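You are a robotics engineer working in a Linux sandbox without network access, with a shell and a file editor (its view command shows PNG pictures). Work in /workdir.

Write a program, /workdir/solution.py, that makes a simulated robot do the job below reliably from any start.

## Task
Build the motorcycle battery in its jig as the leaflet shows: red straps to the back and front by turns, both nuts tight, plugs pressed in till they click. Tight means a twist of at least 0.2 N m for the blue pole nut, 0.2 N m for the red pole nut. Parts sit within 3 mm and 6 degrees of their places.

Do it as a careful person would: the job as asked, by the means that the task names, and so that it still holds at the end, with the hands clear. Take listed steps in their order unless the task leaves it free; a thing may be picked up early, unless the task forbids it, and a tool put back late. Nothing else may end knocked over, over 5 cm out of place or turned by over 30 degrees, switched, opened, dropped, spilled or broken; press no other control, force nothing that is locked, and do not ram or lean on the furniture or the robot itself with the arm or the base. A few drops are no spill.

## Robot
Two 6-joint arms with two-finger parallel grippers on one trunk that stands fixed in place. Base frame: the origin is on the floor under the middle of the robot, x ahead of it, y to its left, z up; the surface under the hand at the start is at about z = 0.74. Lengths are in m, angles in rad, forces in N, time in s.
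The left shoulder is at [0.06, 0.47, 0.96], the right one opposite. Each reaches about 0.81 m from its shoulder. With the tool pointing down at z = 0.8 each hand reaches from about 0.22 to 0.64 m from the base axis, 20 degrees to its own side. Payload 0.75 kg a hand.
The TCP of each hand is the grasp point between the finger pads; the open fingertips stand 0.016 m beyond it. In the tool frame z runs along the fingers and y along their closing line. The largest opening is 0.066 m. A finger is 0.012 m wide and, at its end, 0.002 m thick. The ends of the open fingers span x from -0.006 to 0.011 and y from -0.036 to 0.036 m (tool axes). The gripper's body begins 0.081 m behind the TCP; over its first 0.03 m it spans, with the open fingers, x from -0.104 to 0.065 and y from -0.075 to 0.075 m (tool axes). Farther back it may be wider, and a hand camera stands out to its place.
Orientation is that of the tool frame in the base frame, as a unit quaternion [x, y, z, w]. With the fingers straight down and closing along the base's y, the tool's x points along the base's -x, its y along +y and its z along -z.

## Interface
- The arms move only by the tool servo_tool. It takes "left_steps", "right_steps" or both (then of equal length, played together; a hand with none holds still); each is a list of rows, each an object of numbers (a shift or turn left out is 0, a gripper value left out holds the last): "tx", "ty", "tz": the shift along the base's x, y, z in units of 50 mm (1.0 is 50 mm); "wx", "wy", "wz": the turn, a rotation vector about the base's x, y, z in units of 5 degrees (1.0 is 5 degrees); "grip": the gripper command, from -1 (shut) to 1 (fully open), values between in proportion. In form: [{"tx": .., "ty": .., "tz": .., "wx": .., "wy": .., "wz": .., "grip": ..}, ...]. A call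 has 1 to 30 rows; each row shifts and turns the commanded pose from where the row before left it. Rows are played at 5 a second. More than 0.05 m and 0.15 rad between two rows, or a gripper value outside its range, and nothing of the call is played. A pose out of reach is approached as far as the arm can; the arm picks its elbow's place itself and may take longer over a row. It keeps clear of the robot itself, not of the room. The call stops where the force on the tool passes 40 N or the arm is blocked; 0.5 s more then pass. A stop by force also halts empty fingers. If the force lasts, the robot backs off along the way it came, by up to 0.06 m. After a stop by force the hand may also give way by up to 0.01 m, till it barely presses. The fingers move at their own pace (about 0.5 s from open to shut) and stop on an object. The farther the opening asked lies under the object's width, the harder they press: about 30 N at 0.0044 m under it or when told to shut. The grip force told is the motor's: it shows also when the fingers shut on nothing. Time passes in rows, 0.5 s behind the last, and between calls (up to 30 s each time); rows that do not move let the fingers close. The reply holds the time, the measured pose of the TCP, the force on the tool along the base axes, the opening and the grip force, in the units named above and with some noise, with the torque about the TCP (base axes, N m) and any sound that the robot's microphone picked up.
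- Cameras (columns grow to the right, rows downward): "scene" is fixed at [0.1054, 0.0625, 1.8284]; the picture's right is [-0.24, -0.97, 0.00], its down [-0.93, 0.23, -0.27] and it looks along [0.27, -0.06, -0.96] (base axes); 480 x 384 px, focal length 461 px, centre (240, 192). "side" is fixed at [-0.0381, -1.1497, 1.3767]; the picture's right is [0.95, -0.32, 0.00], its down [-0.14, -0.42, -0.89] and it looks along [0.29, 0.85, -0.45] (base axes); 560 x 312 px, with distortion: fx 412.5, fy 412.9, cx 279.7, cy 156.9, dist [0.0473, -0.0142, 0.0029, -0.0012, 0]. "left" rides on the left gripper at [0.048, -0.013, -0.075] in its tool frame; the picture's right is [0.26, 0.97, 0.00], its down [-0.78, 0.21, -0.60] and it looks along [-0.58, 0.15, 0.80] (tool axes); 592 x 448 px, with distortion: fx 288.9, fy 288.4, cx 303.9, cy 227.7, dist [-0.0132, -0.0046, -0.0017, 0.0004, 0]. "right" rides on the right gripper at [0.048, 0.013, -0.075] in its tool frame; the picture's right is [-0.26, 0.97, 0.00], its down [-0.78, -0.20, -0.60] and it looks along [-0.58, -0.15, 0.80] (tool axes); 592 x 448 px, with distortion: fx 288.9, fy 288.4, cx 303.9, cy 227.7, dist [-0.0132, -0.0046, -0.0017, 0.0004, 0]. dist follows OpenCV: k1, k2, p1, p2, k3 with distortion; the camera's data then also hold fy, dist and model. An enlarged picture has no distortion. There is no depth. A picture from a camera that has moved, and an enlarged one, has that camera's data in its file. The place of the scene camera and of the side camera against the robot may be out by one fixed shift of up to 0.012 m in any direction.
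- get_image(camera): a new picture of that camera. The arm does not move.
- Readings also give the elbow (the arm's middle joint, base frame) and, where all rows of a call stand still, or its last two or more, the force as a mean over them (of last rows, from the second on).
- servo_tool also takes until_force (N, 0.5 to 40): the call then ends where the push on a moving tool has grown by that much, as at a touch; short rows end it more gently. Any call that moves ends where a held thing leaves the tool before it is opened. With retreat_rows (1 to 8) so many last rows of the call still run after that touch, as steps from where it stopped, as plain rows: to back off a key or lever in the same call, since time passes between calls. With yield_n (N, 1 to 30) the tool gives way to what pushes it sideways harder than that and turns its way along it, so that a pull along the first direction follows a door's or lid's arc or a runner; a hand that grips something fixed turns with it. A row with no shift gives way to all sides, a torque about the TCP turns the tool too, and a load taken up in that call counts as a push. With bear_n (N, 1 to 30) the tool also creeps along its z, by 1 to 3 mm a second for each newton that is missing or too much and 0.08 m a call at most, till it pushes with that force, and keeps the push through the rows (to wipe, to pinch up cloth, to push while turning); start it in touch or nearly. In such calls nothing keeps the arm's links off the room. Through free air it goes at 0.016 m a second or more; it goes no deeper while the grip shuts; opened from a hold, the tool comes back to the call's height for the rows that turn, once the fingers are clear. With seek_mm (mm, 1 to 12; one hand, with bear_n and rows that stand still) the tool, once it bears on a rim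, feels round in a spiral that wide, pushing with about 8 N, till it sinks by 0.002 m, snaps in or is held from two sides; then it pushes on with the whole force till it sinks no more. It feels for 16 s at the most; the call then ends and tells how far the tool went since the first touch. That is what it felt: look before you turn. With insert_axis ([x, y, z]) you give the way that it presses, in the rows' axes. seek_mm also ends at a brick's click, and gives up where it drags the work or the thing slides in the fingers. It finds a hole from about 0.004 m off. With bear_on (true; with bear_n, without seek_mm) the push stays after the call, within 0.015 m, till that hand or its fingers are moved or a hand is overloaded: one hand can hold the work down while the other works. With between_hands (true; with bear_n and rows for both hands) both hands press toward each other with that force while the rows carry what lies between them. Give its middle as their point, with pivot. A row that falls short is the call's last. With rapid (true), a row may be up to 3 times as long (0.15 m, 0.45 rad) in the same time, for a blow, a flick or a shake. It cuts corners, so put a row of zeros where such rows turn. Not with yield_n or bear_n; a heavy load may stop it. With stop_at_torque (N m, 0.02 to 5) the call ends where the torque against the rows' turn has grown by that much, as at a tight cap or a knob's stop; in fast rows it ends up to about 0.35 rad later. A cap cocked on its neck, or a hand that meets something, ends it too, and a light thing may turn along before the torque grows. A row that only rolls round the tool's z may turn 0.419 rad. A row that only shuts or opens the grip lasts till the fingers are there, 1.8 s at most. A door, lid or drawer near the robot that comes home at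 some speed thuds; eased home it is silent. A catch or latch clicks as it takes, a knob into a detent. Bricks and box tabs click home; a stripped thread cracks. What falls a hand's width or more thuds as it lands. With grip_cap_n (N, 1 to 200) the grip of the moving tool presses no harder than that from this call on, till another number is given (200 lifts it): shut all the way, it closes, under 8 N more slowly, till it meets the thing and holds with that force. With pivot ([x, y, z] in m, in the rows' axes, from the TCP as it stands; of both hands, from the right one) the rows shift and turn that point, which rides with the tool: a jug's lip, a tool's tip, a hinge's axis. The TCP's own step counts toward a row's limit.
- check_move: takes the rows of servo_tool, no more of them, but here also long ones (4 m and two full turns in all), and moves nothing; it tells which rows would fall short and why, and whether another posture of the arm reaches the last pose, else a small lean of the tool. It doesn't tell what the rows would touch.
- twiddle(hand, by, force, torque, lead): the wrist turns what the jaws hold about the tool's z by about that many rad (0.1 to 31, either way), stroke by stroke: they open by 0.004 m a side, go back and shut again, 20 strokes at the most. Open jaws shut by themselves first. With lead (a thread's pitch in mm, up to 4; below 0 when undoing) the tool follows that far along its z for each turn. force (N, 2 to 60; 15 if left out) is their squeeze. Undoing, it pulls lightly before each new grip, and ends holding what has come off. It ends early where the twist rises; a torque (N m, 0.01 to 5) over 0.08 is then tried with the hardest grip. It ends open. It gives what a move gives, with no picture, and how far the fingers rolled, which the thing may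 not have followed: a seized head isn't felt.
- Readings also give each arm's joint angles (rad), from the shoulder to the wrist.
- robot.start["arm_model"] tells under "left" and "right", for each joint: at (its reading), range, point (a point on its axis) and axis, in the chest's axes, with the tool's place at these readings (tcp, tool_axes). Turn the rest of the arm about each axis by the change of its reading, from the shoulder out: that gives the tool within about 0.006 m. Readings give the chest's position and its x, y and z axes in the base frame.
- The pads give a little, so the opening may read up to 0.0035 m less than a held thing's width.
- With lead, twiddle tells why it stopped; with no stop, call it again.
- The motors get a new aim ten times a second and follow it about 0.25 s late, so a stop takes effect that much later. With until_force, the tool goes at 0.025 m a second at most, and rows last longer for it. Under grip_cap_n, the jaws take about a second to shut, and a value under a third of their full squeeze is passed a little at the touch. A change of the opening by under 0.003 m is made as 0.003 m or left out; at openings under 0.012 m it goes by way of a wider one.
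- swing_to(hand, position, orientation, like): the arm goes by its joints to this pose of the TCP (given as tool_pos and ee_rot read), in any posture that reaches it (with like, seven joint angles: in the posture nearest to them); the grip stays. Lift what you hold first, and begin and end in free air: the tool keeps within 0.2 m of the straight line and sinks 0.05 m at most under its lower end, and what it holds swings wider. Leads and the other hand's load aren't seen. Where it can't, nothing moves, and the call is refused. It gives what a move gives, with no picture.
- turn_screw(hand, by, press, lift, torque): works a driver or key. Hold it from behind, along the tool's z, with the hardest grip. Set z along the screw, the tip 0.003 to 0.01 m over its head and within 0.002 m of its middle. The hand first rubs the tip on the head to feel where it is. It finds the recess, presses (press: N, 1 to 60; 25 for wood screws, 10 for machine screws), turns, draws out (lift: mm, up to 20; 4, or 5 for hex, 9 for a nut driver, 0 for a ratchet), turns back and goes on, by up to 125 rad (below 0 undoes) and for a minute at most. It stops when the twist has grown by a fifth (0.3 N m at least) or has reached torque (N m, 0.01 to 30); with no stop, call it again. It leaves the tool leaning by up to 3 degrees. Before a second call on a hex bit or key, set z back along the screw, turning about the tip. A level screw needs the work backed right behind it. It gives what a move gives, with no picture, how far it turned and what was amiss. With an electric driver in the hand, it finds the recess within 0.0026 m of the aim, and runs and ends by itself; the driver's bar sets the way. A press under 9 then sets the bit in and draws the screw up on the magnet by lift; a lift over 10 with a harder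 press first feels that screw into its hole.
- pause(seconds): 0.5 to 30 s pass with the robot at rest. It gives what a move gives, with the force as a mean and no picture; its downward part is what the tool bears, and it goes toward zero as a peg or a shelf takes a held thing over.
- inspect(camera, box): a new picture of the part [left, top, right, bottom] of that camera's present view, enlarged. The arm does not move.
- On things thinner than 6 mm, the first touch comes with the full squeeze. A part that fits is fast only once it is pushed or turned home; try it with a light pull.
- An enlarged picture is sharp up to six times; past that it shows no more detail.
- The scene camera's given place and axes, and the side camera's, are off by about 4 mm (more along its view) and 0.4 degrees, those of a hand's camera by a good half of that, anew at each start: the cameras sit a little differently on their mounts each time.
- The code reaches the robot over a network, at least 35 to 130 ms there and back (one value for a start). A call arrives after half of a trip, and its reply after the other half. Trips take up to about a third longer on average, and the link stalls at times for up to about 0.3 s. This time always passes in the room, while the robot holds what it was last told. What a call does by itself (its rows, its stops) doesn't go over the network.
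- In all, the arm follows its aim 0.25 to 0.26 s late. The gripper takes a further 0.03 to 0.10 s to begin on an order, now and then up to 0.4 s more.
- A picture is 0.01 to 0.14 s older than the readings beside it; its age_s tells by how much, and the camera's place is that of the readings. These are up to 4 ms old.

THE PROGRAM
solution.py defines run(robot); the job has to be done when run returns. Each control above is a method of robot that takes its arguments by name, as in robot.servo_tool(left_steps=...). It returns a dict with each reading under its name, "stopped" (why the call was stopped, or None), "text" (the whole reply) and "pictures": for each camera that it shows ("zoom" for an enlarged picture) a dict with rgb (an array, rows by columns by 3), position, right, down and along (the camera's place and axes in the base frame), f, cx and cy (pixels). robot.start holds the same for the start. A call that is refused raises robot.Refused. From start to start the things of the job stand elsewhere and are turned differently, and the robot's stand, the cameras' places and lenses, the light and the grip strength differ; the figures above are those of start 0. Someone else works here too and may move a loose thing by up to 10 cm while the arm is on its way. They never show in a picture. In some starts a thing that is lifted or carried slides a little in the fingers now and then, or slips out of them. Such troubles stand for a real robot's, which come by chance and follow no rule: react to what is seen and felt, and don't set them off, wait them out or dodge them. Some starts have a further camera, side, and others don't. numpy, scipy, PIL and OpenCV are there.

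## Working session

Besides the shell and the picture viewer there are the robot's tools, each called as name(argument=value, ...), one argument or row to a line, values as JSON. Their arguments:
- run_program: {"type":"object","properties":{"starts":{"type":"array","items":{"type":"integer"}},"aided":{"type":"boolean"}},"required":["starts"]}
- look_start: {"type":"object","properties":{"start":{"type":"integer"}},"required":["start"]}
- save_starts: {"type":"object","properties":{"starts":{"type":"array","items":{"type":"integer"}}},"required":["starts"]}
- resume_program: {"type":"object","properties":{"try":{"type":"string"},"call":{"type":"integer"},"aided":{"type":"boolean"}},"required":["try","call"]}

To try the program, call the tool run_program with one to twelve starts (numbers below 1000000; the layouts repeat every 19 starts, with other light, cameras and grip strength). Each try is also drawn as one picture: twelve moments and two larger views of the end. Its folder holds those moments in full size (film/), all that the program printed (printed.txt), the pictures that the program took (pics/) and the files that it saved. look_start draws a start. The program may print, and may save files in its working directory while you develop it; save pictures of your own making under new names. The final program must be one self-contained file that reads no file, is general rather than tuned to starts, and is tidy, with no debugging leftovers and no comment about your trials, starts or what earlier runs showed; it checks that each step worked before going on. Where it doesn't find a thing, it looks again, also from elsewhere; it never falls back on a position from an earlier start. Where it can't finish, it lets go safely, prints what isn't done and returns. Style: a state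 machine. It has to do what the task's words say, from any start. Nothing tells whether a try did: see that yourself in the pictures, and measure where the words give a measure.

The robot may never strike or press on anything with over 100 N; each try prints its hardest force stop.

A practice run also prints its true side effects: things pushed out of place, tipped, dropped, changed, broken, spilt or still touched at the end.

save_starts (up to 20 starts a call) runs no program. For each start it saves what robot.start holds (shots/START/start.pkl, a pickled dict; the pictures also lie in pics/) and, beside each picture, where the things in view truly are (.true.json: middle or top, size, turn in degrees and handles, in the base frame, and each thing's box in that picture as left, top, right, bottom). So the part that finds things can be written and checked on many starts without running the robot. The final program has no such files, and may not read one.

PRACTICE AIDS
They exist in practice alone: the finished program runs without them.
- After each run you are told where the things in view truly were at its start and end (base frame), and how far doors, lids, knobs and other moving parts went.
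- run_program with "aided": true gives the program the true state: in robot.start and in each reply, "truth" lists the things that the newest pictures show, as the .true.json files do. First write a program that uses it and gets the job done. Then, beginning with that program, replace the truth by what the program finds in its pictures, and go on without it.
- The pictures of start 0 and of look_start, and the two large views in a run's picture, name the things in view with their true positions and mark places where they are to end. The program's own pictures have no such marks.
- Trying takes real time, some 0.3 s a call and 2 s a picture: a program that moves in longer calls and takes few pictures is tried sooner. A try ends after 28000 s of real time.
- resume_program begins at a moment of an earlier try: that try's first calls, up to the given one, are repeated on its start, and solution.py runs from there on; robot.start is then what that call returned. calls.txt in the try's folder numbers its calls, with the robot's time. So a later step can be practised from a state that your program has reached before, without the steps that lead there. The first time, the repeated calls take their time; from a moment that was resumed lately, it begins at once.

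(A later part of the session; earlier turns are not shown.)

```bash
cd /workdir; ls; ls src dev runs; wc -l src/*.py dev/*.py; cat dev/build.sh
```

```text
__pycache__
dev
mont.py
pics
runs
shots
solution.py
src
start0
dev:
b1.py
b2.py
ba1.py
base.py
body.npy
build.sh
cal1.pkl
cal1.py
cal2.pkl
cal2.py
cal3.py
e1.py
e2.py
e3.py
e4.py
e5.py
e6.py
e7.py
fing.py
fr.py
fs.py
lib.py
m1.py
m2.py
p1.py
refine.py
show.py
t.py
vis0.py
wrap.py
x1.py
x2.py
x3.py
x4.py
x5.py
x6.py
x7.py
x8.py
x9.py

runs:
002_start8
003_start16
004_start0
005_start0
006_start0
006_start11
006_start15
006_start6
007_start6
008_start0
008_start6
009_start0
009_start11
009_start6
010_start6
011_start6
012_start0
012_start15
012_start6
012_start8
013_start15
014_start0
014_start3
015_start0
015_start1
015_start16
016_start16
016_start2
017_start1
017_start2
017_start5
018_start1
019_start1
020_start1
021_start1
022_start1
023_start1

src:
s1_geometry.py
s2_arm.py
s3_vision.py
s4_models.py
s5_look.py
s6_plan.py
s7_skills.py
   160 src/s1_geometry.py
   238 src/s2_arm.py
   235 src/s3_vision.py
   172 src/s4_models.py
    85 src/s5_look.py
   168 src/s6_plan.py
   119 src/s7_skills.py
    27 dev/b1.py
    15 dev/b2.py
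    56 dev/ba1.py
    66 dev/base.py
    16 dev/cal1.py
     9 dev/cal2.py
    33 dev/cal3.py
    24 dev/e1.py
    48 dev/e2.py
    17 dev/e3.py
    16 dev/e4.py
    18 dev/e5.py
    11 dev/e6.py
    21 dev/e7.py
    24 dev/fing.py
    15 dev/fr.py
    12 dev/fs.py
    43 dev/lib.py
    40 dev/m1.py
    33 dev/m2.py
    35 dev/p1.py
    22 dev/refine.py
    12 dev/show.py
    20 dev/t.py
   156 dev/vis0.py
   104 dev/wrap.py
    16 dev/x1.py
     5 dev/x2.py
    26 dev/x3.py
    24 dev/x4.py
    37 dev/x5.py
    36 dev/x6.py
    29 dev/x7.py
    13 dev/x8.py
    25 dev/x9.py
  2281 total
#!/bin/bash
cd /workdir; cat src/s[0-9]*.py > solution.py; for f in "$@"; do cat dev/$f >> solution.py; done; python3 -m py_compile solution.py && wc -l solution.py
```

```bash
cd /workdir; cat src/s1_geometry.py src/s2_arm.py
```

```text
import functools
import itertools
from collections import namedtuple

import cv2
import numpy as np
from scipy.ndimage import distance_transform_edt, gaussian_filter1d
from scipy.spatial import ConvexHull
from scipy.spatial.transform import Rotation

MM = 0.001
DEG = np.pi / 180
UP = np.array([0.0, 0.0, 1.0])
TABLE = 0.74


# ---------------------------------------------------------------- geometry

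def rot_y(a):
    return np.array([[np.cos(a), 0, np.sin(a)], [0, 1, 0], [-np.sin(a), 0, np.cos(a)]])


def rot_z(a):
    return np.array([[np.cos(a), -np.sin(a), 0], [np.sin(a), np.cos(a), 0], [0, 0, 1]])


def rot(vector):
    return cv2.Rodrigues(np.array(vector, float))[0]


def rotvec(R):
    return Rotation.from_matrix(R).as_rotvec()


def unit(v):
    return v / (np.linalg.norm(v, axis=-1, keepdims=True) + 1e-12)


def skew(v):
    return np.array([[0, -v[2], v[1]], [v[2], 0, -v[0]], [-v[1], v[0], 0]])


def wrap(angle):
    return (angle + np.pi) % (2 * np.pi) - np.pi


def frame(position=(0, 0, 0), R=None):
    T = np.eye(4)
    T[:3, 3] = position
    if R is not None:
        T[:3, :3] = R
    return T


def inverse(T):
    return frame(-T[:3, :3].T @ T[:3, 3], T[:3, :3].T)


def apply(T, points):
    return np.asarray(points) @ T[:3, :3].T + T[:3, 3]


def moved(T, shift):
    return frame(shift) @ T


def raised(T, height):
    return moved(T, height * UP)


def twist(x):
    return frame(x[:3], rot(x[3:]))


def untwist(T):
    return np.r_[T[:3, 3], rotvec(T[:3, :3])]


def adjoint(T):
    """Carries a twist from T's own axes into those of its parent."""
    R = T[:3, :3]
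    return np.block([[R, skew(T[:3, 3]) @ R], [np.zeros((3, 3)), R]])


def difference(A, B):
    """Shift and turn, in world axes, that lead from frame B to frame A."""
    return np.r_[A[:3, 3] - B[:3, 3], rotvec(A[:3, :3] @ B[:3, :3].T)]


def blend(A, B, t):
    d = difference(B, A) * t
    return frame(A[:3, 3] + d[:3], rot(d[3:]) @ A[:3, :3])


def yaw_of(T):
    return np.arctan2(T[1, 0] - T[0, 1], T[0, 0] + T[1, 1])


def tilt_of(T):
    return np.arccos(np.clip(T[2, 2], -1, 1))


def hand_axes(yaw, lean):
    """Fingers down and closing level; a positive lean lays the hand over toward its camera."""
    return rot_z(yaw) @ rot_y(np.pi - lean)


def spread(shift, turn):
    """Covariance of a pose from its standard deviations, each a number or three."""
    return np.diag(np.r_[np.broadcast_to(shift, 3), np.broadcast_to(turn, 3)] ** 2)


class Solid:
    """The convex hull of some points."""

    def __init__(self, points):
        self.points = np.array(points, float).reshape(-1, 3)
        hull = ConvexHull(self.points)
        planes, self.triangles = hull.equations, self.points[hull.simplices]
        self.planes = planes[np.unique(np.round(planes, 5), axis=0, return_index=True)[1]]

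    def distance(self, points):
        return (points @ self.planes[:, :3].T + self.planes[:, 3]).max(-1)

    def cloud(self, spacing=4 * MM):
        """Points all over its surface."""
        points = []
        for a, b, c in self.triangles:
            n = int(np.linalg.norm([a - b, b - c, c - a], axis=1).max() / spacing) + 1
            i, j = np.triu_indices(n + 1)
            points.append(a + np.outer(i / n, b - a) + np.outer(1 - j / n, c - a))
        points = np.concatenate(points)
        return points[np.unique(np.round(points / spacing), axis=0, return_index=True)[1]]

    def hides(self, points, eye, margin=0.0):
        a = points @ self.planes[:, :3].T + self.planes[:, 3] - margin
        b = self.planes[:, :3] @ eye + self.planes[:, 3] - margin
        with np.errstate(divide='ignore', invalid='ignore'):
            t = a / (a - b)
        enter = np.where(a > 0, np.where(b > 0, 2, t), 0).max(1)
        leave = np.where((b > 0) & (a <= 0), t, 1).min(1)
        return enter < leave


def box(low, high):
    return Solid(list(itertools.product(*zip(low, high))))


def polygon(x, y, z, radius, corners=24):
    a = np.arange(corners) * 2 * np.pi / corners
    return np.c_[x + radius * np.cos(a), y + radius * np.sin(a), np.full(corners, z)]


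def oblong(x, y, z):
    return np.array([(x[0], y[0], z), (x[1], y[0], z), (x[1], y[1], z), (x[0], y[1], z)])


def column(x, y, radius, bottom, top):
    return Solid([polygon(x, y, z, radius, 12) for z in (bottom, top)])


# ---------------------------------------------------------------- one arm

UPPER_ARM, ELBOW_ANGLE, FOREARM, HAND = 0.30585, 0.19595, 0.3, 0.1997
MAX_OPENING = 0.066
FRICTION = np.array([3.2, 12.0, 6.5, 2.6, 3.0, 2.4]) * 1e-3     # rad by which each joint trails
DROOP = np.array([0, 2.6, 2.0, 10.0, 8.0, 0]) * 1e-3            # rad by which it sinks for each N m

# What the readings leave out: joint offsets, sag, stand, link lengths and camera mount.
OFFSET, SAG, STAND, LENGTH, MOUNT = np.s_[0:6], np.s_[6:12], np.s_[12:15], np.s_[15:17], np.s_[17:23]
ERROR_SIZES = np.r_[[0.04] * 6, 1e-6, 0.002, 0.003, 0.01, 0.012, 1e-6, [0.012] * 3, [0.002] * 2,
                    0.003, 0.003, 0.004, [0.005] * 3]


class Lost(Exception):
    """The part is no longer between the fingers."""


class Arm:
    """Kinematics, calibration and motion of one arm. Poses are true poses, not read ones."""

    def __init__(self, robot, name):
        self.robot, self.name = robot, name
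        self.side = -1 if name == 'left' else 1
        start = robot.start
        self.shoulder = np.add(start['chest position'], start['arm_model'][name]['point'][1])
        self.errors = np.zeros(len(ERROR_SIZES))
        self.doubt = np.diag(ERROR_SIZES ** 2)
        self.sightings = []
        self.lag = np.zeros(6)
        self.read(start)
        self.mount = inverse(self.chain(self.q)[0]) @ told_pose(start['pictures'][name])
        self.lens = self.mount

    def chain(self, q, stretch=(0, 0)):
        """The tool's pose, and a point on and the axis of each joint."""
        waist = rot_z(self.side * q[0])
        elbow = self.shoulder + waist @ rot_y(q[1] + ELBOW_ANGLE)[:, 2] * (UPPER_ARM + stretch[0])
        forearm = waist @ rot_y(q[1] + q[2])
        wrist = elbow + forearm[:, 2] * (FOREARM + stretch[1])
        fork = forearm @ rot_z(self.side * q[3])
        R = fork @ rot_y(q[4]) @ rot_z(self.side * q[5])
        points = np.array([self.shoulder, self.shoulder, elbow, wrist, wrist, wrist])
        axes = np.array([self.side * UP, waist[:, 1], waist[:, 1],
                         self.side * forearm[:, 2], fork[:, 1], self.side * R[:, 2]])
        return frame(wrist + R[:, 2] * HAND, R), points, axes

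    def jacobian(self, q, point):
        _, points, axes = self.chain(q)
        return np.c_[np.cross(axes, point - points), axes].T

    def weight_torques(self, q):
        tool, points, axes = self.chain(q)
        centres = np.array([0.3 * points[1] + 0.7 * points[2], 0.4 * points[2] + 0.6 * points[3],
                            apply(tool, (-0.012, 0, -0.12))])
        borne = np.array([[8, 7, 7.4]] * 2 + [[0, 7, 7.4]] + [[0, 0, 7.4]] * 3)
        levers = borne @ centres - borne.sum(1)[:, None] * points
        return levers[:, 0] * axes[:, 1] - levers[:, 1] * axes[:, 0]

    def solve(self, tool):
        """The joint angles of the ideal arm for a pose; one too far is approached."""
        wrist = tool[:3, 3] - tool[:3, 2] * HAND - self.shoulder
        d = min(np.linalg.norm(wrist), UPPER_ARM + FOREARM - 0.003)
        heading = np.arctan2(wrist[1], wrist[0])
        fall = np.arctan2(np.hypot(*wrist[:2]), wrist[2])
        upper = fall - np.arccos((UPPER_ARM ** 2 + d * d - FOREARM ** 2) / (2 * UPPER_ARM * d))
        lower = fall + np.arccos((FOREARM ** 2 + d * d - UPPER_ARM ** 2) / (2 * FOREARM * d))
        M = (rot_z(heading) @ rot_y(lower)).T @ tool[:3, :3]
        return np.array([self.side * heading, upper - ELBOW_ANGLE, lower - upper + ELBOW_ANGLE,
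                         self.side * np.arctan2(M[1, 2], M[0, 2]), np.arccos(np.clip(M[2, 2], -1, 1)),
                         self.side * np.arctan2(M[2, 1], -M[2, 0])])

    def bend(self, q):
        return self.errors[OFFSET] + self.errors[SAG] * self.weight_torques(q)

    def camera(self, q=None):
        q = self.q if q is None else q
        flange = self.chain(q + self.bend(q), self.errors[LENGTH])[0]
        return moved(flange, self.errors[STAND]) @ twist(self.errors[MOUNT]) @ self.mount

    def tool(self, q=None):
        return self.camera(q) @ inverse(self.lens)

    def flange(self, tool):
        return moved(tool @ self.lens @ inverse(twist(self.errors[MOUNT]) @ self.mount), -self.errors[STAND])

    def joints_for(self, tool):
        """The joint readings at which the tool truly has this pose."""
        flange = self.flange(tool)
        q = self.solve(flange)
        q = self.solve(moved(flange, self.chain(q)[0][:3, 3] - self.chain(q, self.errors[LENGTH])[0][:3, 3]))
        return q - self.bend(q - self.errors[OFFSET])

    def stretch(self, tool):
        """How far the wrist is from the shoulder."""
        flange = self.flange(tool)
        return np.linalg.norm(flange[:3, 3] - flange[:3, 2] * HAND - self.shoulder) - self.errors[LENGTH].sum()

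    def strain(self, tool):
        """0 for an easy pose, 1 or more for one at the arm's limits."""
        stretch = self.stretch(tool)
        if not 0.2 < stretch < 0.6:
            return 9.0
        q = self.joints_for(tool)
        return max(0, (stretch - 0.55) / 0.048, (abs(q[3]) - 1.3) / 0.6, (0.55 - q[4]) / 0.3,
                   (q[4] - 2.0) / 0.13, (abs(q[5]) - 2.6) / 0.35, (q[2] - 2.6) / 0.3)

    # Calibration

    def sensitivity(self, q):
        """How the camera shifts and turns, in world axes, with each of the errors."""
        flange, points, axes = self.chain(q + self.bend(q))
        eye = apply(flange, self.mount[:3, 3])
        joints = self.jacobian(q + self.bend(q), eye)
        shifts = np.c_[np.eye(3), unit(points[2] - points[1]), unit(points[3] - points[2])]
        return np.c_[joints, joints * self.weight_torques(q), np.r_[shifts, 0 * shifts],
                     adjoint(moved(flange, -eye))]

    def calibrate(self):
        """Fits the errors to the sightings: joint readings, the camera's pose seen there, its covariance."""
        for _ in range(3):
            information = np.diag(ERROR_SIZES ** -2.0)
            pull = -information @ self.errors
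            for q, camera, covariance in self.sightings:
                miss = difference(camera, self.camera(q))
                weight = np.linalg.inv(covariance + spread(0.4 * MM, 0.1 * DEG))
                if len(self.sightings) > 4:
                    weight = weight / (1 + miss @ weight @ miss / 30)
                J = self.sensitivity(q)
                information += J.T @ weight @ J
                pull += J.T @ weight @ miss
            self.errors += np.linalg.solve(information, pull)
        self.doubt = np.linalg.inv(information)

    def camera_covariance(self):
        J = self.sensitivity(self.q)
        return J @ self.doubt @ J.T + spread(0.5 * MM, 0.15 * DEG)

    # Motion

    def read(self, reply):
        """Takes the joint angles that agree best with the readings of the joints and of the tool."""
        self.reply = reply
        q = np.delete(np.array(reply[self.name + '_joint angles'], float), 2)
        tool = frame(reply[self.name + '_tool_pos'], Rotation.from_quat(reply[self.name + '_ee_rot']).as_matrix())
        trust = np.repeat([1 / 0.13, 1 / 0.9], 3)
        A = np.r_[self.jacobian(q, tool[:3, 3]) * trust[:, None], np.eye(6) / 0.6]
        self.q = q + np.linalg.lstsq(A, np.r_[difference(tool, self.chain(q)[0]) * trust, np.zeros(6)], rcond=None)[0]
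        self.opening = reply[self.name + '_opening']
        self.force = np.array(reply[self.name + '_contact_force'])
        self.torque = np.array(reply[self.name + '_torque'])

    def command(self, q, lag):
        return self.chain(q + lag - DROOP * self.weight_torques(q))[0]

    def rows_between(self, A, B):
        step = difference(B, A)
        count = int(max(np.linalg.norm(step[:3]) / 0.048, np.linalg.norm(step[3:]) / 0.145)) + 1
        values = np.r_[step[:3] / 0.05, step[3:] / (5 * DEG)] / count
        return [dict(zip(('tx', 'ty', 'tz', 'wx', 'wy', 'wz'), map(float, values))) for _ in range(count)]

    def servo(self, rows, **options):
        """Tells whether all rows were played."""
        self.read(self.robot.servo_tool(**{self.name + '_steps': rows}, **options))
        if not self.reply['stopped'] and 'out of reach' not in self.reply['text']:
            return True
        self.lag = np.zeros(6)
        if 'left the tool' in self.reply['text']:
            raise Lost
        return False

    def play(self, path, opening=None, touching=False, **options):
        """Passes through joint readings, a row each, leading every joint by what it trails."""
        q, lag, way = self.q.copy(), self.lag.copy(), np.zeros(6)
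        last = self.command(q, lag)
        rows = []
        for target in path:
            moving = np.abs(target - q) > 0.0008
            way = np.where(moving, np.sign(target - q), way)
            lag = np.where(way != 0, way * FRICTION, np.clip(lag, -FRICTION, FRICTION))
            q = np.where(moving, target, q)
            aim = self.command(q, lag)
            rows += self.rows_between(last, aim)
            last = aim
        if opening is not None:
            rows[0]['grip'] = float(np.clip(2 * opening / MAX_OPENING - 1, -1, 1))
        for k in range(0, len(rows), 30):
            if not self.servo(rows[k:k + 30], **options):
                return False
        self.lag = lag + q - self.q
        if not touching:
            self.lag = np.clip(self.lag, -FRICTION, FRICTION)
        return True

    def line(self, goal, step=0.03, start=None):
        """Joint readings along the straight way to a pose."""
        start = self.tool() if start is None else start
        d = difference(goal, start)
        count = int(max(np.linalg.norm(d[:3]) / step, np.linalg.norm(d[3:]) / (4 * step))) + 1
        return [self.joints_for(blend(start, goal, k / count)) for k in range(1, count + 1)]

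    def sweep(self, goal, low=np.zeros(3), **options):
        """A long way by the joints, on which a point of the tool does not sink below the straight line."""
        q0, q1 = self.q, self.joints_for(goal)
        A, B = self.chain(q0)[0], self.chain(q1)[0]
        turns = np.abs(q1 - q0)
        count = int(max(np.linalg.norm(B[:3, 3] - A[:3, 3]) / 0.036, turns[3:].sum() / 0.2, turns.max() / 0.13)) + 2
        path = []
        for t in np.arange(1, count + 1) / count:
            q = (1 - t) * q0 + t * q1
            tool = self.chain(q)[0]
            dip = ((1 - t) * apply(A, low) + t * apply(B, low) - apply(tool, low))[2]
            path.append(np.r_[self.solve(raised(tool, dip))[:3], q[3:]] if dip > 0.002 else q)
        return self.play(path + path[-1:] * 2, **options)

    def go(self, goal, step=0.03, rest=1, **options):
        path = self.line(goal, step)
        return self.play(path + path[-1:] * rest, **options)

    def grip(self, opening, **options):
        """Moves the fingers alone."""
        row = {'grip': float(np.clip(2 * opening / MAX_OPENING - 1, -1, 1))}
        before = self.q
        self.servo([row], **options)
        self.lag += before - self.q

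    def align(self, goal, allowed, point=np.zeros(3), tries=6):
        """Corrects the pose till a point of the tool is within the allowed shifts and turns of its place."""
        for attempt in range(tries + 1):
            now = self.tool() @ frame(point)
            miss = difference(goal @ frame(point), now) / allowed
            if np.hypot(*miss[:2]) < 1 and np.abs(miss).max() < 1:
                return True
            if attempt < tries:
                A = np.r_[self.jacobian(self.q, now[:3, 3]) / allowed[:, None], np.diag(0.15 / 0.003 * FRICTION / 0.004)]
                self.play([self.q + np.linalg.lstsq(A, np.r_[miss, np.zeros(6)], rcond=None)[0]] * 2)
        return False
```

```bash
cd /workdir; cat src/s3_vision.py src/s4_models.py
```

```text
# ---------------------------------------------------------------- matching shapes to pictures

ANY, BRIGHT, DARK, RED, BLUE, YELLOW, GREEN, NOT_GREEN, NOT_BLUE = range(9)

Fit = namedtuple('Fit', 'pose score information')


def channels(rgb):
    """What is higher inside an edge of each kind than outside it."""
    r, g, b = rgb[..., 0], rgb[..., 1], rgb[..., 2]
    total = r + g + b + 0.2
    light = 0.35 * np.log(total)
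    green = (2 * g - r - b) / total
    blue = (b - r) / total
    return np.stack([light, light, -light, (r - np.maximum(g, b)) / total, blue,
                     1.3 * (0.65 * r + 0.35 * g - b) / total, green, -green, -blue], -1)


class Shape:
    """Points on the edges of a thing, and the solids with which it hides them.

    A row holds a point, the edge's direction, the way into the thing, the kind of edge and
    two face normals: the edge shows where just one of those faces is turned to the eye.
    """

    def __init__(self, *placed):
        self.rows = np.zeros((0, 16))
        self.solids = []
        for shape, pose in placed:
            rows = shape.rows.copy()
            rows[:, :3] = apply(pose, rows[:, :3])
            for k in (3, 6, 10, 13):
                rows[:, k:k + 3] = rows[:, k:k + 3] @ pose[:3, :3].T
            self.rows = np.r_[self.rows, rows]
            self.solids += [(solid, back @ inverse(pose)) for solid, back in shape.solids]

    def add(self, solid):
        self.solids.append((solid, np.eye(4)))

    def line(self, a, b, inward, kind, count, faces=(UP, -UP)):
        a, b = np.array(a, float), np.array(b, float)
        t = (np.arange(count)[:, None] + 1) / (count + 1)
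        rest = np.r_[unit(b - a), inward, kind, faces[0], faces[1]]
        self.rows = np.r_[self.rows, np.c_[a + (b - a) * t, np.tile(rest, (count, 1))]]

    def rectangle(self, x, y, z, kind, counts):
        for k in (0, 1):
            self.line((x[0], y[k], z), (x[1], y[k], z), (0, 1 - 2 * k, 0), kind, counts[0])
            self.line((x[k], y[0], z), (x[k], y[1], z), (1 - 2 * k, 0, 0), kind, counts[1])

    def circle(self, centre, radius, kind, count=20, axes=np.eye(3)):
        for d in polygon(0, 0, 0, 1, count) @ axes.T:
            along = np.cross(axes[:, 2], d) * MM
            self.line(centre + radius * d - along, centre + radius * d + along, -d, kind, 1)

    def outline(self, layers, kind, around=1, upward=3):
        """The silhouette of a convex body given as polygons, one above the other."""
        layers = np.array(layers)
        ahead = np.roll(layers, -1, 1)
        sides = unit(np.cross(ahead[:-1] - layers[:-1], layers[1:] - layers[:-1]))
        ends = np.broadcast_to(UP, sides[:1].shape)
        faces = np.r_[-ends, sides, ends]
        around = np.broadcast_to(around, layers.shape[1])
        upward = np.broadcast_to(upward, len(sides))
        for i, j in np.ndindex(layers.shape[:2]):
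            pair = faces[i, j], faces[i + 1, j]
            self.line(layers[i, j], ahead[i, j], -pair[0] - pair[1], kind, around[j], pair)
            if i < len(sides):
                pair = sides[i, j - 1], sides[i, j]
                self.line(layers[i, j], layers[i + 1, j], -pair[0] - pair[1], kind, upward[i], pair)

    def body(self, layers, kind, around=1, upward=3):
        self.outline(layers, kind, around, upward)
        self.add(Solid(layers))

    def cloud(self):
        return np.concatenate([apply(inverse(back), solid.cloud()) for solid, back in self.solids])

    def hides(self, points, eye, margin):
        hidden = np.zeros(len(points), bool)
        for solid, back in self.solids:
            hidden |= solid.hides(apply(back, points), apply(back, eye), margin)
        return hidden


class View:
    """One picture, freed of distortion, with its camera's pose in the world."""

    def __init__(self, picture, camera=None):
        self.focal = np.array([picture['f'], picture.get('fy', picture['f'])])
        self.centre = np.array([picture['cx'], picture['cy']]) - 0.5
        rgb = picture['rgb']
        if 'dist' in picture:
            matrix = np.r_[np.c_[np.diag(self.focal), self.centre], [[0, 0, 1]]]
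            rgb = cv2.undistort(rgb, matrix, np.array(picture['dist'], float))
        self.image = rgb.astype(np.float32) / 255
        self.size = np.array(rgb.shape[1::-1])
        self.camera = told_pose(picture) if camera is None else camera
        self.blockers = []

    def pixels(self, points):
        X = apply(inverse(self.camera), points)
        return X[..., :2] / np.maximum(X[..., 2:], 1e-4) * self.focal + self.centre

    def scale(self, point):
        """Pixels to the metre at a point."""
        return self.focal[0] / np.linalg.norm(point - self.camera[:3, 3])

    def sharpness(self):
        return float(np.clip(self.focal[0] / 500, 1, 2))

    def on_level(self, pixels, z):
        """Where the rays through these pixels meet the level z."""
        flat = (np.asarray(pixels) - self.centre) / self.focal
        rays = np.concatenate([flat, np.ones_like(flat[..., :1])], -1) @ self.camera[:3, :3].T
        return self.camera[:3, 3] + rays * (z - self.camera[2, 3]) / rays[..., 2:]

    def sees(self, points, border=4):
        u = self.pixels(points)
        seen = ((u > border) & (u < self.size - 1 - border)).all(-1)
        for shape, pose, margin in self.blockers:
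            back = inverse(pose)
            seen[seen] = ~shape.hides(apply(back, points[seen]), apply(back, self.camera[:3, 3]), margin)
        return seen

    def showing(self, shape, pose):
        """Which of the shape's edge points can be seen."""
        eye = apply(inverse(pose), self.camera[:3, 3])
        rows = shape.rows
        toward = unit(eye - rows[:, :3])
        shown = (toward * rows[:, 10:13]).sum(1) * (toward * rows[:, 13:16]).sum(1) < 0
        shown[shown] = self.sees(apply(pose, rows[shown, :3]))
        shown[shown] = ~shape.hides((rows[:, :3] + 0.7 * MM * toward)[shown], eye, -0.2 * MM)
        return shown

    def normals(self, rows, pose):
        u, along, inside = (self.pixels(apply(pose, rows[:, :3] + 1e-4 * d))
                            for d in (0, rows[:, 3:6], rows[:, 6:9]))
        across = unit(along - u)[:, ::-1] * (-1, 1)
        return u, across * np.where((across * (inside - u)).sum(1) < 0, -1, 1)[:, None]

    def match(self, u, across, kinds, reach):
        """For each point the distance to the likeliest edge across it, and that edge's weight."""
        steps = np.arange(-np.ceil(reach) - 4, np.ceil(reach) + 5)
        profile = 0
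        for aside in (-1.5, 0, 1.5):
            at = (u + aside * across[:, ::-1] * (-1, 1))[:, None] + across[:, None] * steps[:, None]
            profile += cv2.remap(self.image, np.float32(at), None, cv2.INTER_LINEAR,
                                 borderMode=cv2.BORDER_REPLICATE) / 3
        slopes = gaussian_filter1d(channels(profile), 0.9, axis=1, order=1, mode='nearest')
        slopes[..., ANY] = np.sqrt(slopes[..., ANY] ** 2 + 0.5 * (slopes[..., [RED, BLUE, GREEN]] ** 2).sum(-1))
        each = np.arange(len(u))
        g = slopes[each, :, kinds]
        peaks = (g >= np.roll(g, 1, 1)) & (g > np.roll(g, -1, 1)) & (g > 0.004) & (np.abs(steps) <= reach + 1)
        merit = peaks * np.sqrt(np.clip(g, 0, 0.06)) * np.exp(-(steps / reach) ** 2)
        best = np.clip(merit.argmax(1), 1, len(steps) - 2)
        a, b, c = (g[each, best + k] for k in (-1, 0, 1))
        distance = steps[best] + np.clip(0.5 * (a - c) / np.minimum(a - 2 * b + c, -1e-9), -1, 1)
        return distance, peaks[each, best] * np.clip(b / 0.02, 0, 1)

    def jacobian(self, rows, pose, across):
        """Pixels across each edge for a twist of the thing in its own axes."""
        T = inverse(self.camera) @ pose
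        X = apply(T, rows[:, :3])
        scaled = across * self.focal / X[:, 2:]
        g = np.c_[scaled, -(scaled * X[:, :2]).sum(1) / X[:, 2]] @ T[:3, :3]
        return np.c_[g, np.cross(rows[:, :3], g)]

    def fit(self, shape, expected, covariance, start=None, reaches=(8, 6, 4, 3, 2, 2), sharp=1.0):
        """Pulls the shape onto the picture's edges; the score is the share of them that is found."""
        pose = expected if start is None else start
        prior = np.linalg.inv(covariance)
        for turn, reach in enumerate(sharp * np.array(reaches)):
            if turn in (0, 2):
                rows = shape.rows[self.showing(shape, pose)]
            if len(rows) < 10:
                return Fit(pose, 0.0, np.zeros((6, 6)))
            u, across = self.normals(rows, pose)
            distance, weight = self.match(u, across, rows[:, 9].astype(int), reach)
            J = self.jacobian(rows, pose, across)
            pull = prior @ untwist(inverse(expected) @ pose)
            step = np.zeros(6)
            for width in (reach, reach / 2, max(0.6 * sharp, reach / 4)):
                w = 0.3 * weight / (1 + ((distance - J @ step) / width) ** 2) ** 2 / sharp ** 2
                information = J.T @ (J * w[:, None])
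                step = np.linalg.solve(information + prior, J.T @ (w * distance) - pull)
            pose = pose @ twist(step)
        return Fit(pose, np.mean(weight * np.exp(-((distance - J @ step) / sharp) ** 2)), information)

    def guesses(self, shape, pose, reach, rolls=(0,), scales=(1,), count=3):
        """Poses at which the shape, shifted in the picture by up to reach pixels, meets most edges."""
        rows = shape.rows[self.showing(shape, pose)]
        rows = rows[::len(rows) // 300 + 1]
        if len(rows) < 10:
            return []
        u, across = self.normals(rows, pose)
        cell = max(1, round(reach / 20))
        m = int(reach / cell) + 1
        pad = 2 * m + 40
        small = channels(cv2.GaussianBlur(self.image, (0, 0), max(1.0, 0.7 * cell))[::cell, ::cell])
        down, right = (np.pad(g, ((pad, pad), (pad, pad), (0, 0))) for g in np.gradient(small, axis=(0, 1)))
        middle = u.mean(0)
        peaks = []
        for roll, scale in itertools.product(rolls, scales):
            R = rot_z(roll)[:2, :2]
            spots = np.round(((u - middle) @ R.T * scale + middle) / cell).astype(int) + pad
            total = np.zeros((2 * m + 1, 2 * m + 1), np.float32)
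            for (x, y), (nx, ny), kind in zip(spots, across @ R.T, rows[:, 9].astype(int)):
                window = np.s_[y - m:y + m + 1, x - m:x + m + 1, kind]
                slope = nx * right[window] + ny * down[window]
                total += np.clip(np.abs(slope) if kind == ANY else slope, -0.01, 0.03)
            for y, x in zip(*np.nonzero(total == cv2.dilate(total, np.ones((5, 5))))):
                peaks.append((total[y, x], roll, scale, cell * (x - m), cell * (y - m)))
        X = apply(inverse(self.camera) @ pose, rows[:, :3].mean(0))
        poses, taken = [], []
        for _, roll, scale, *shift in sorted(peaks, reverse=True):
            if len(poses) < count and all(np.hypot(*np.subtract(shift, t)) > 4 * cell for t in taken):
                taken.append(shift)
                ray = unit(np.r_[X[:2] / X[2] + shift / self.focal, 1])
                change = frame(R=rot(np.cross(unit(X), ray))) @ frame(X * (1 / scale - 1), rot(unit(X) * roll))
                poses.append(self.camera @ change @ inverse(self.camera) @ pose)
        return poses

    def search(self, shape, expected, covariance, reach, rolls=(0,), scales=(1,), sharp=1.0):
        """The best fit among the expected pose and the guesses around it."""
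        starts = [expected] + self.guesses(shape, expected, reach, rolls, scales)
        return max((self.fit(shape, expected, covariance, start, sharp=sharp) for start in starts),
                   key=lambda fit: fit.score)


def told_pose(picture):
    u, _, v = np.linalg.svd(np.c_[picture['right'], picture['down'], picture['along']])
    return frame(picture['position'], u @ v)


# ---------------------------------------------------------------- what things look like

FINGERTIP = np.array([3.3, 0, 15.6]) * MM       # middle of the fingers' ends, in the tool's axes

# The case stands on the table with its front toward -x and the minus end toward +y.
CASE_X, CASE_Y, RIM, CASE_FLOOR = 36.75 * MM, 70.25 * MM, 107.5 * MM, 10.5 * MM
CELL_Y = (2.5 - np.arange(6)) * 23 * MM


def finger_solids(opening):
    sections = ((15.6, -1.6, 8.3, 0, 1.6), (-32, -19, 20, 4, 24), (-50, -27, 27, 5, 26), (-80, -18, 18, 8, 26))
    return [Solid([(x * MM, side * (opening / 2 + y * MM), z * MM)
                   for z, x0, x1, y0, y1 in sections for x in (x0, x1) for y in (y0, y1)])
            for side in (-1, 1)]


def hand_shape(opening):
    """The outline of the fingertips as the hand's own camera sees it."""
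    shape = Shape()
    for side in (-1, 1):
        back, front, outer, back_up, outer_up = (
            (x * MM, side * (opening / 2 + y * MM), z * MM) for x, y, z in
            ((-1.6, 0, 15.6), (8.3, 0, 15.6), (8.3, 1.6, 15.6), (-11.6, 2.7, -13), (11.3, 9.9, -1.1)))
        shape.line(back, front, (0, side, -1), DARK, 10)
        shape.line(back, back_up, (0, side, 0), DARK, 16)
        shape.line(outer, outer_up, (-1, 0, 0), DARK, 12)
    return shape


def hand_shadow(opening):
    shape = Shape()
    for solid in finger_solids(opening):
        shape.add(solid)
    return shape


def case_shape():
    shape = Shape()
    shape.rectangle((-CASE_X, CASE_X), (-CASE_Y, CASE_Y), RIM, BRIGHT, (24, 46))
    for y in CELL_Y:
        shape.rectangle((-34.25 * MM, 34.25 * MM), (y - 10.25 * MM, y + 10.25 * MM), RIM, DARK, (14, 4))
    for x, y in itertools.product((-CASE_X, CASE_X), (-CASE_Y, CASE_Y)):
        shape.line((x, y, 0.032), (x, y, RIM), (-x, -y, 0), ANY, 20)
    shape.rectangle((-59.5 * MM, 59.5 * MM), (-99.5 * MM, 99.5 * MM), 6 * MM, BRIGHT, (30, 50))
    for y, kind in ((53.5 * MM, BLUE), (-53.5 * MM, RED)):
        shape.circle(np.array([-CASE_X, y, 80.3 * MM]), 9.5 * MM, kind, 16, rot_y(np.pi / 2))
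    shape.add(box((-CASE_X, -CASE_Y, 0), (CASE_X, CASE_Y, RIM)))
    for end in (-1, 1):
        shape.add(box((-0.024, end * CASE_Y, 0), (0.024, end * (CASE_Y + 0.013), 0.026)))
        for y in (-0.043, 0.043):
            shape.add(box((end * CASE_X, y - 0.011, 0), (end * (CASE_X + 0.013), y + 0.011, 0.026)))
    return shape



# Every part has its origin in the middle of its foot. A group has its red strap toward +x.
STRAP_X, POST_TOP, POST_RADIUS = 19 * MM, 141 * MM, 4 * MM


def post_shape():
    """The brass end of a post, with the origin in its top."""
    shape = Shape()
    shape.body([polygon(0, 0, z * MM, r * MM, 20) for z, r in ((-13, 4), (-1.5, 4), (0, 3.1))], YELLOW, 1, (10, 1))
    return shape


def group_shape(post):
    """Post is +1 for one on the red strap, -1 for one on the grey strap, 0 for none."""
    shape = Shape((post_shape(), frame((post * STRAP_X, 0, POST_TOP)))) if post else Shape()
    shape.body([oblong((-32.8, 32.8), (-6.7, 6.7), z) * MM for z in (0, 90)], BLUE, (14, 0, 14, 0), 18)
    for y in ((-9, -7.3), (7.3, 9)):
        shape.body([oblong((-31, 31), y, z) * MM for z in (0, 87)], NOT_BLUE, (16, 0, 16, 0), 18)
    for side, lug in ((1, 5), (-1, 9)):
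        layers = [oblong((side * 19 - 5.7 + c, side * 19 + 5.7 - c), (c - 7.7, 7.7 - c), z) * MM
                  for z, c in ((96.6, 0), (107, 0), (108, 1))]
        shape.outline(layers, RED if side > 0 else ANY, 5, (4, 0))
        shape.add(Solid(layers))
        shape.add(box(np.array([side * 19 - 5, -lug, 86]) * MM, np.array([side * 19 + 5, lug, 97]) * MM))
    if post:
        shape.circle(np.array([post * STRAP_X, 0, 110 * MM]), 7.5 * MM, BRIGHT)
        shape.add(column(post * STRAP_X, 0, 7.5 * MM, 108 * MM, 110 * MM))
        shape.add(column(post * STRAP_X, 0, POST_RADIUS, 110 * MM, 128 * MM))
    return shape


COVER_TOP, RIDGE_TOP, RIDGE_X = 24 * MM, 36 * MM, 21 * MM


def cover_shape():
    """It lies as on the case: the ridge toward +x, the minus end toward +y."""
    shape = Shape()
    shape.body([oblong((-40.5, 40.5), (-74, 74), z) * MM for z in (0, 24)], DARK, (14, 24, 14, 24), 4)
    shape.rectangle((8 * MM, 34 * MM), (-74 * MM, 74 * MM), RIDGE_TOP, ANY, (4, 24))
    shape.add(box((8 * MM, -74 * MM, COVER_TOP), (34 * MM, 74 * MM, RIDGE_TOP)))
    for y in CELL_Y:
        shape.circle(np.array([RIDGE_X, y, RIDGE_TOP]), 5.2 * MM, DARK, 14)
    for end, kind in ((1, BLUE), (-1, RED)):
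        shape.circle(np.array([-STRAP_X, end * CELL_Y[0], COVER_TOP]), 5.15 * MM, DARK, 14)
        shape.circle(np.array([-STRAP_X, end * 34.4 * MM, COVER_TOP]), 9 * MM, kind)
    return shape


def ring_shape(radius, bore, height, kind, bottom=0):
    shape = Shape()
    shape.body([polygon(0, 0, z, radius, 32) for z in (bottom, height)], kind, 1, 4)
    shape.circle(height * UP, bore, DARK, 24)
    return shape


def plug_shape():
    shape = Shape()
    shape.body([polygon(0, 0, z * MM, r * MM, 32) for z, r in ((11, 8.8), (23.2, 8.8), (24, 8))], YELLOW, 1, (6, 0))
    shape.body([polygon(0, 0, z * MM, r * MM, 16) for z, r in ((0, 3.3), (3, 4.8), (11, 4.8))], YELLOW, 1, (2, 4))
    return shape


def leaflet_shape():
    """The origin is in the middle of its lower edge."""
    corners = np.array([(0, -210, 2), (0, 210, 2), (156, 210, 270), (156, -210, 270)]) * MM
    face = unit(np.array([-270, 0, 156]))
    shape = Shape()
    for a, b in zip(corners, np.roll(corners, -1, 0)):
        shape.line(a, b, corners.mean(0) - (a + b) / 2, BRIGHT, 40, (face, -face))
    shape.add(Solid([corners, corners * (1, 1, 0) + (0.002, 0, 0)]))
    return shape


CASE, LEAFLET, POST = case_shape(), leaflet_shape(), post_shape()


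class Kind:
    """A sort of part.

    grip: where the fingertips take it; width: how wide it is there; mark: the colour and place of
    a patch by which it is first noticed; holds: the turns and slides of a hand that holds it
    (any turn, for a round part); sides: how it may lie, as turns from upright.
    """

    def __init__(self, name, shape, grip, width, mark, holds=None, sides=((0, 90, 0),)):
        self.name, self.shape, self.grip, self.width = name, shape, np.array(grip) * MM, width * MM
        self.colour, self.mark = mark[0], np.array(mark[1:]) * MM
        self.round = holds is None
        self.holds = np.array(holds or [(turn, 0) for turn in range(0, 360, 15)]) * (DEG, MM)
        self.cloud = shape.cloud()
        self.middle = (self.cloud.min(0) + self.cloud.max(0)) / 2
        self.rests = [np.eye(4)]
        for side in sides:
            pose = frame(R=rot(np.array(side) * DEG)) @ frame(-self.middle)
            self.rests.append(raised(pose, -apply(pose, self.cloud)[:, 2].min()))

    def grasp(self, hold, lean):
        """The tool's pose in the part's axes. A leaning finger puts its lower corner to the grip."""
        turn, slide = self.holds[hold]
        R = hand_axes(turn, lean)
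        point = self.grip + (0, slide, 5 * MM * abs(np.sin(lean))) + 4.5 * MM * R[:, 2] * (1, 1, 0)
        return frame(point - R @ FINGERTIP, R)


MINUS, PLAIN, PLUS = (
    Kind(name, group_shape(post), (0, 0, 100.5), 49.6, (RED, 19, 0, 104), ((90, 0), (-90, 0)), ((90, 0, 0), (-90, 0, 0)))
    for name, post in (('minus end group', -1), ('plate group', 0), ('plus end group', 1)))
COVER = Kind('cover', cover_shape(), (21, 0, 26.5), 26, (RED, -19, -34.4, 24),
             list(itertools.product((90, -90), (0, 23, -23, 46, -46))), ())
SEAL = Kind('seal', ring_shape(10.5 * MM, 4.5 * MM, 8 * MM, GREEN), (0, 0, 2), 21, (GREEN, 0, 0, 4))
BUSH = Kind('bush', ring_shape(8.5 * MM, 4.5 * MM, 9 * MM, YELLOW), (0, 0, 2.5), 17, (YELLOW, 0, 0, 4.5))
BLUE_NUT, RED_NUT = (
    Kind(name, ring_shape(12.3 * MM, 4.3 * MM, 15 * MM, colour, 3 * MM), (0, 0, 5.5), 24.5, (colour, 0, 0, 9))
    for name, colour in (('blue nut', BLUE), ('red nut', RED)))
PLUG = Kind('plug', plug_shape(), (0, 0, 14.5), 17.6, (YELLOW, 0, 0, 16))
GROUPS, NUTS = (MINUS, PLAIN, PLUS), (BLUE_NUT, RED_NUT)
KINDS = GROUPS + NUTS + (COVER, SEAL, BUSH, PLUG)
```

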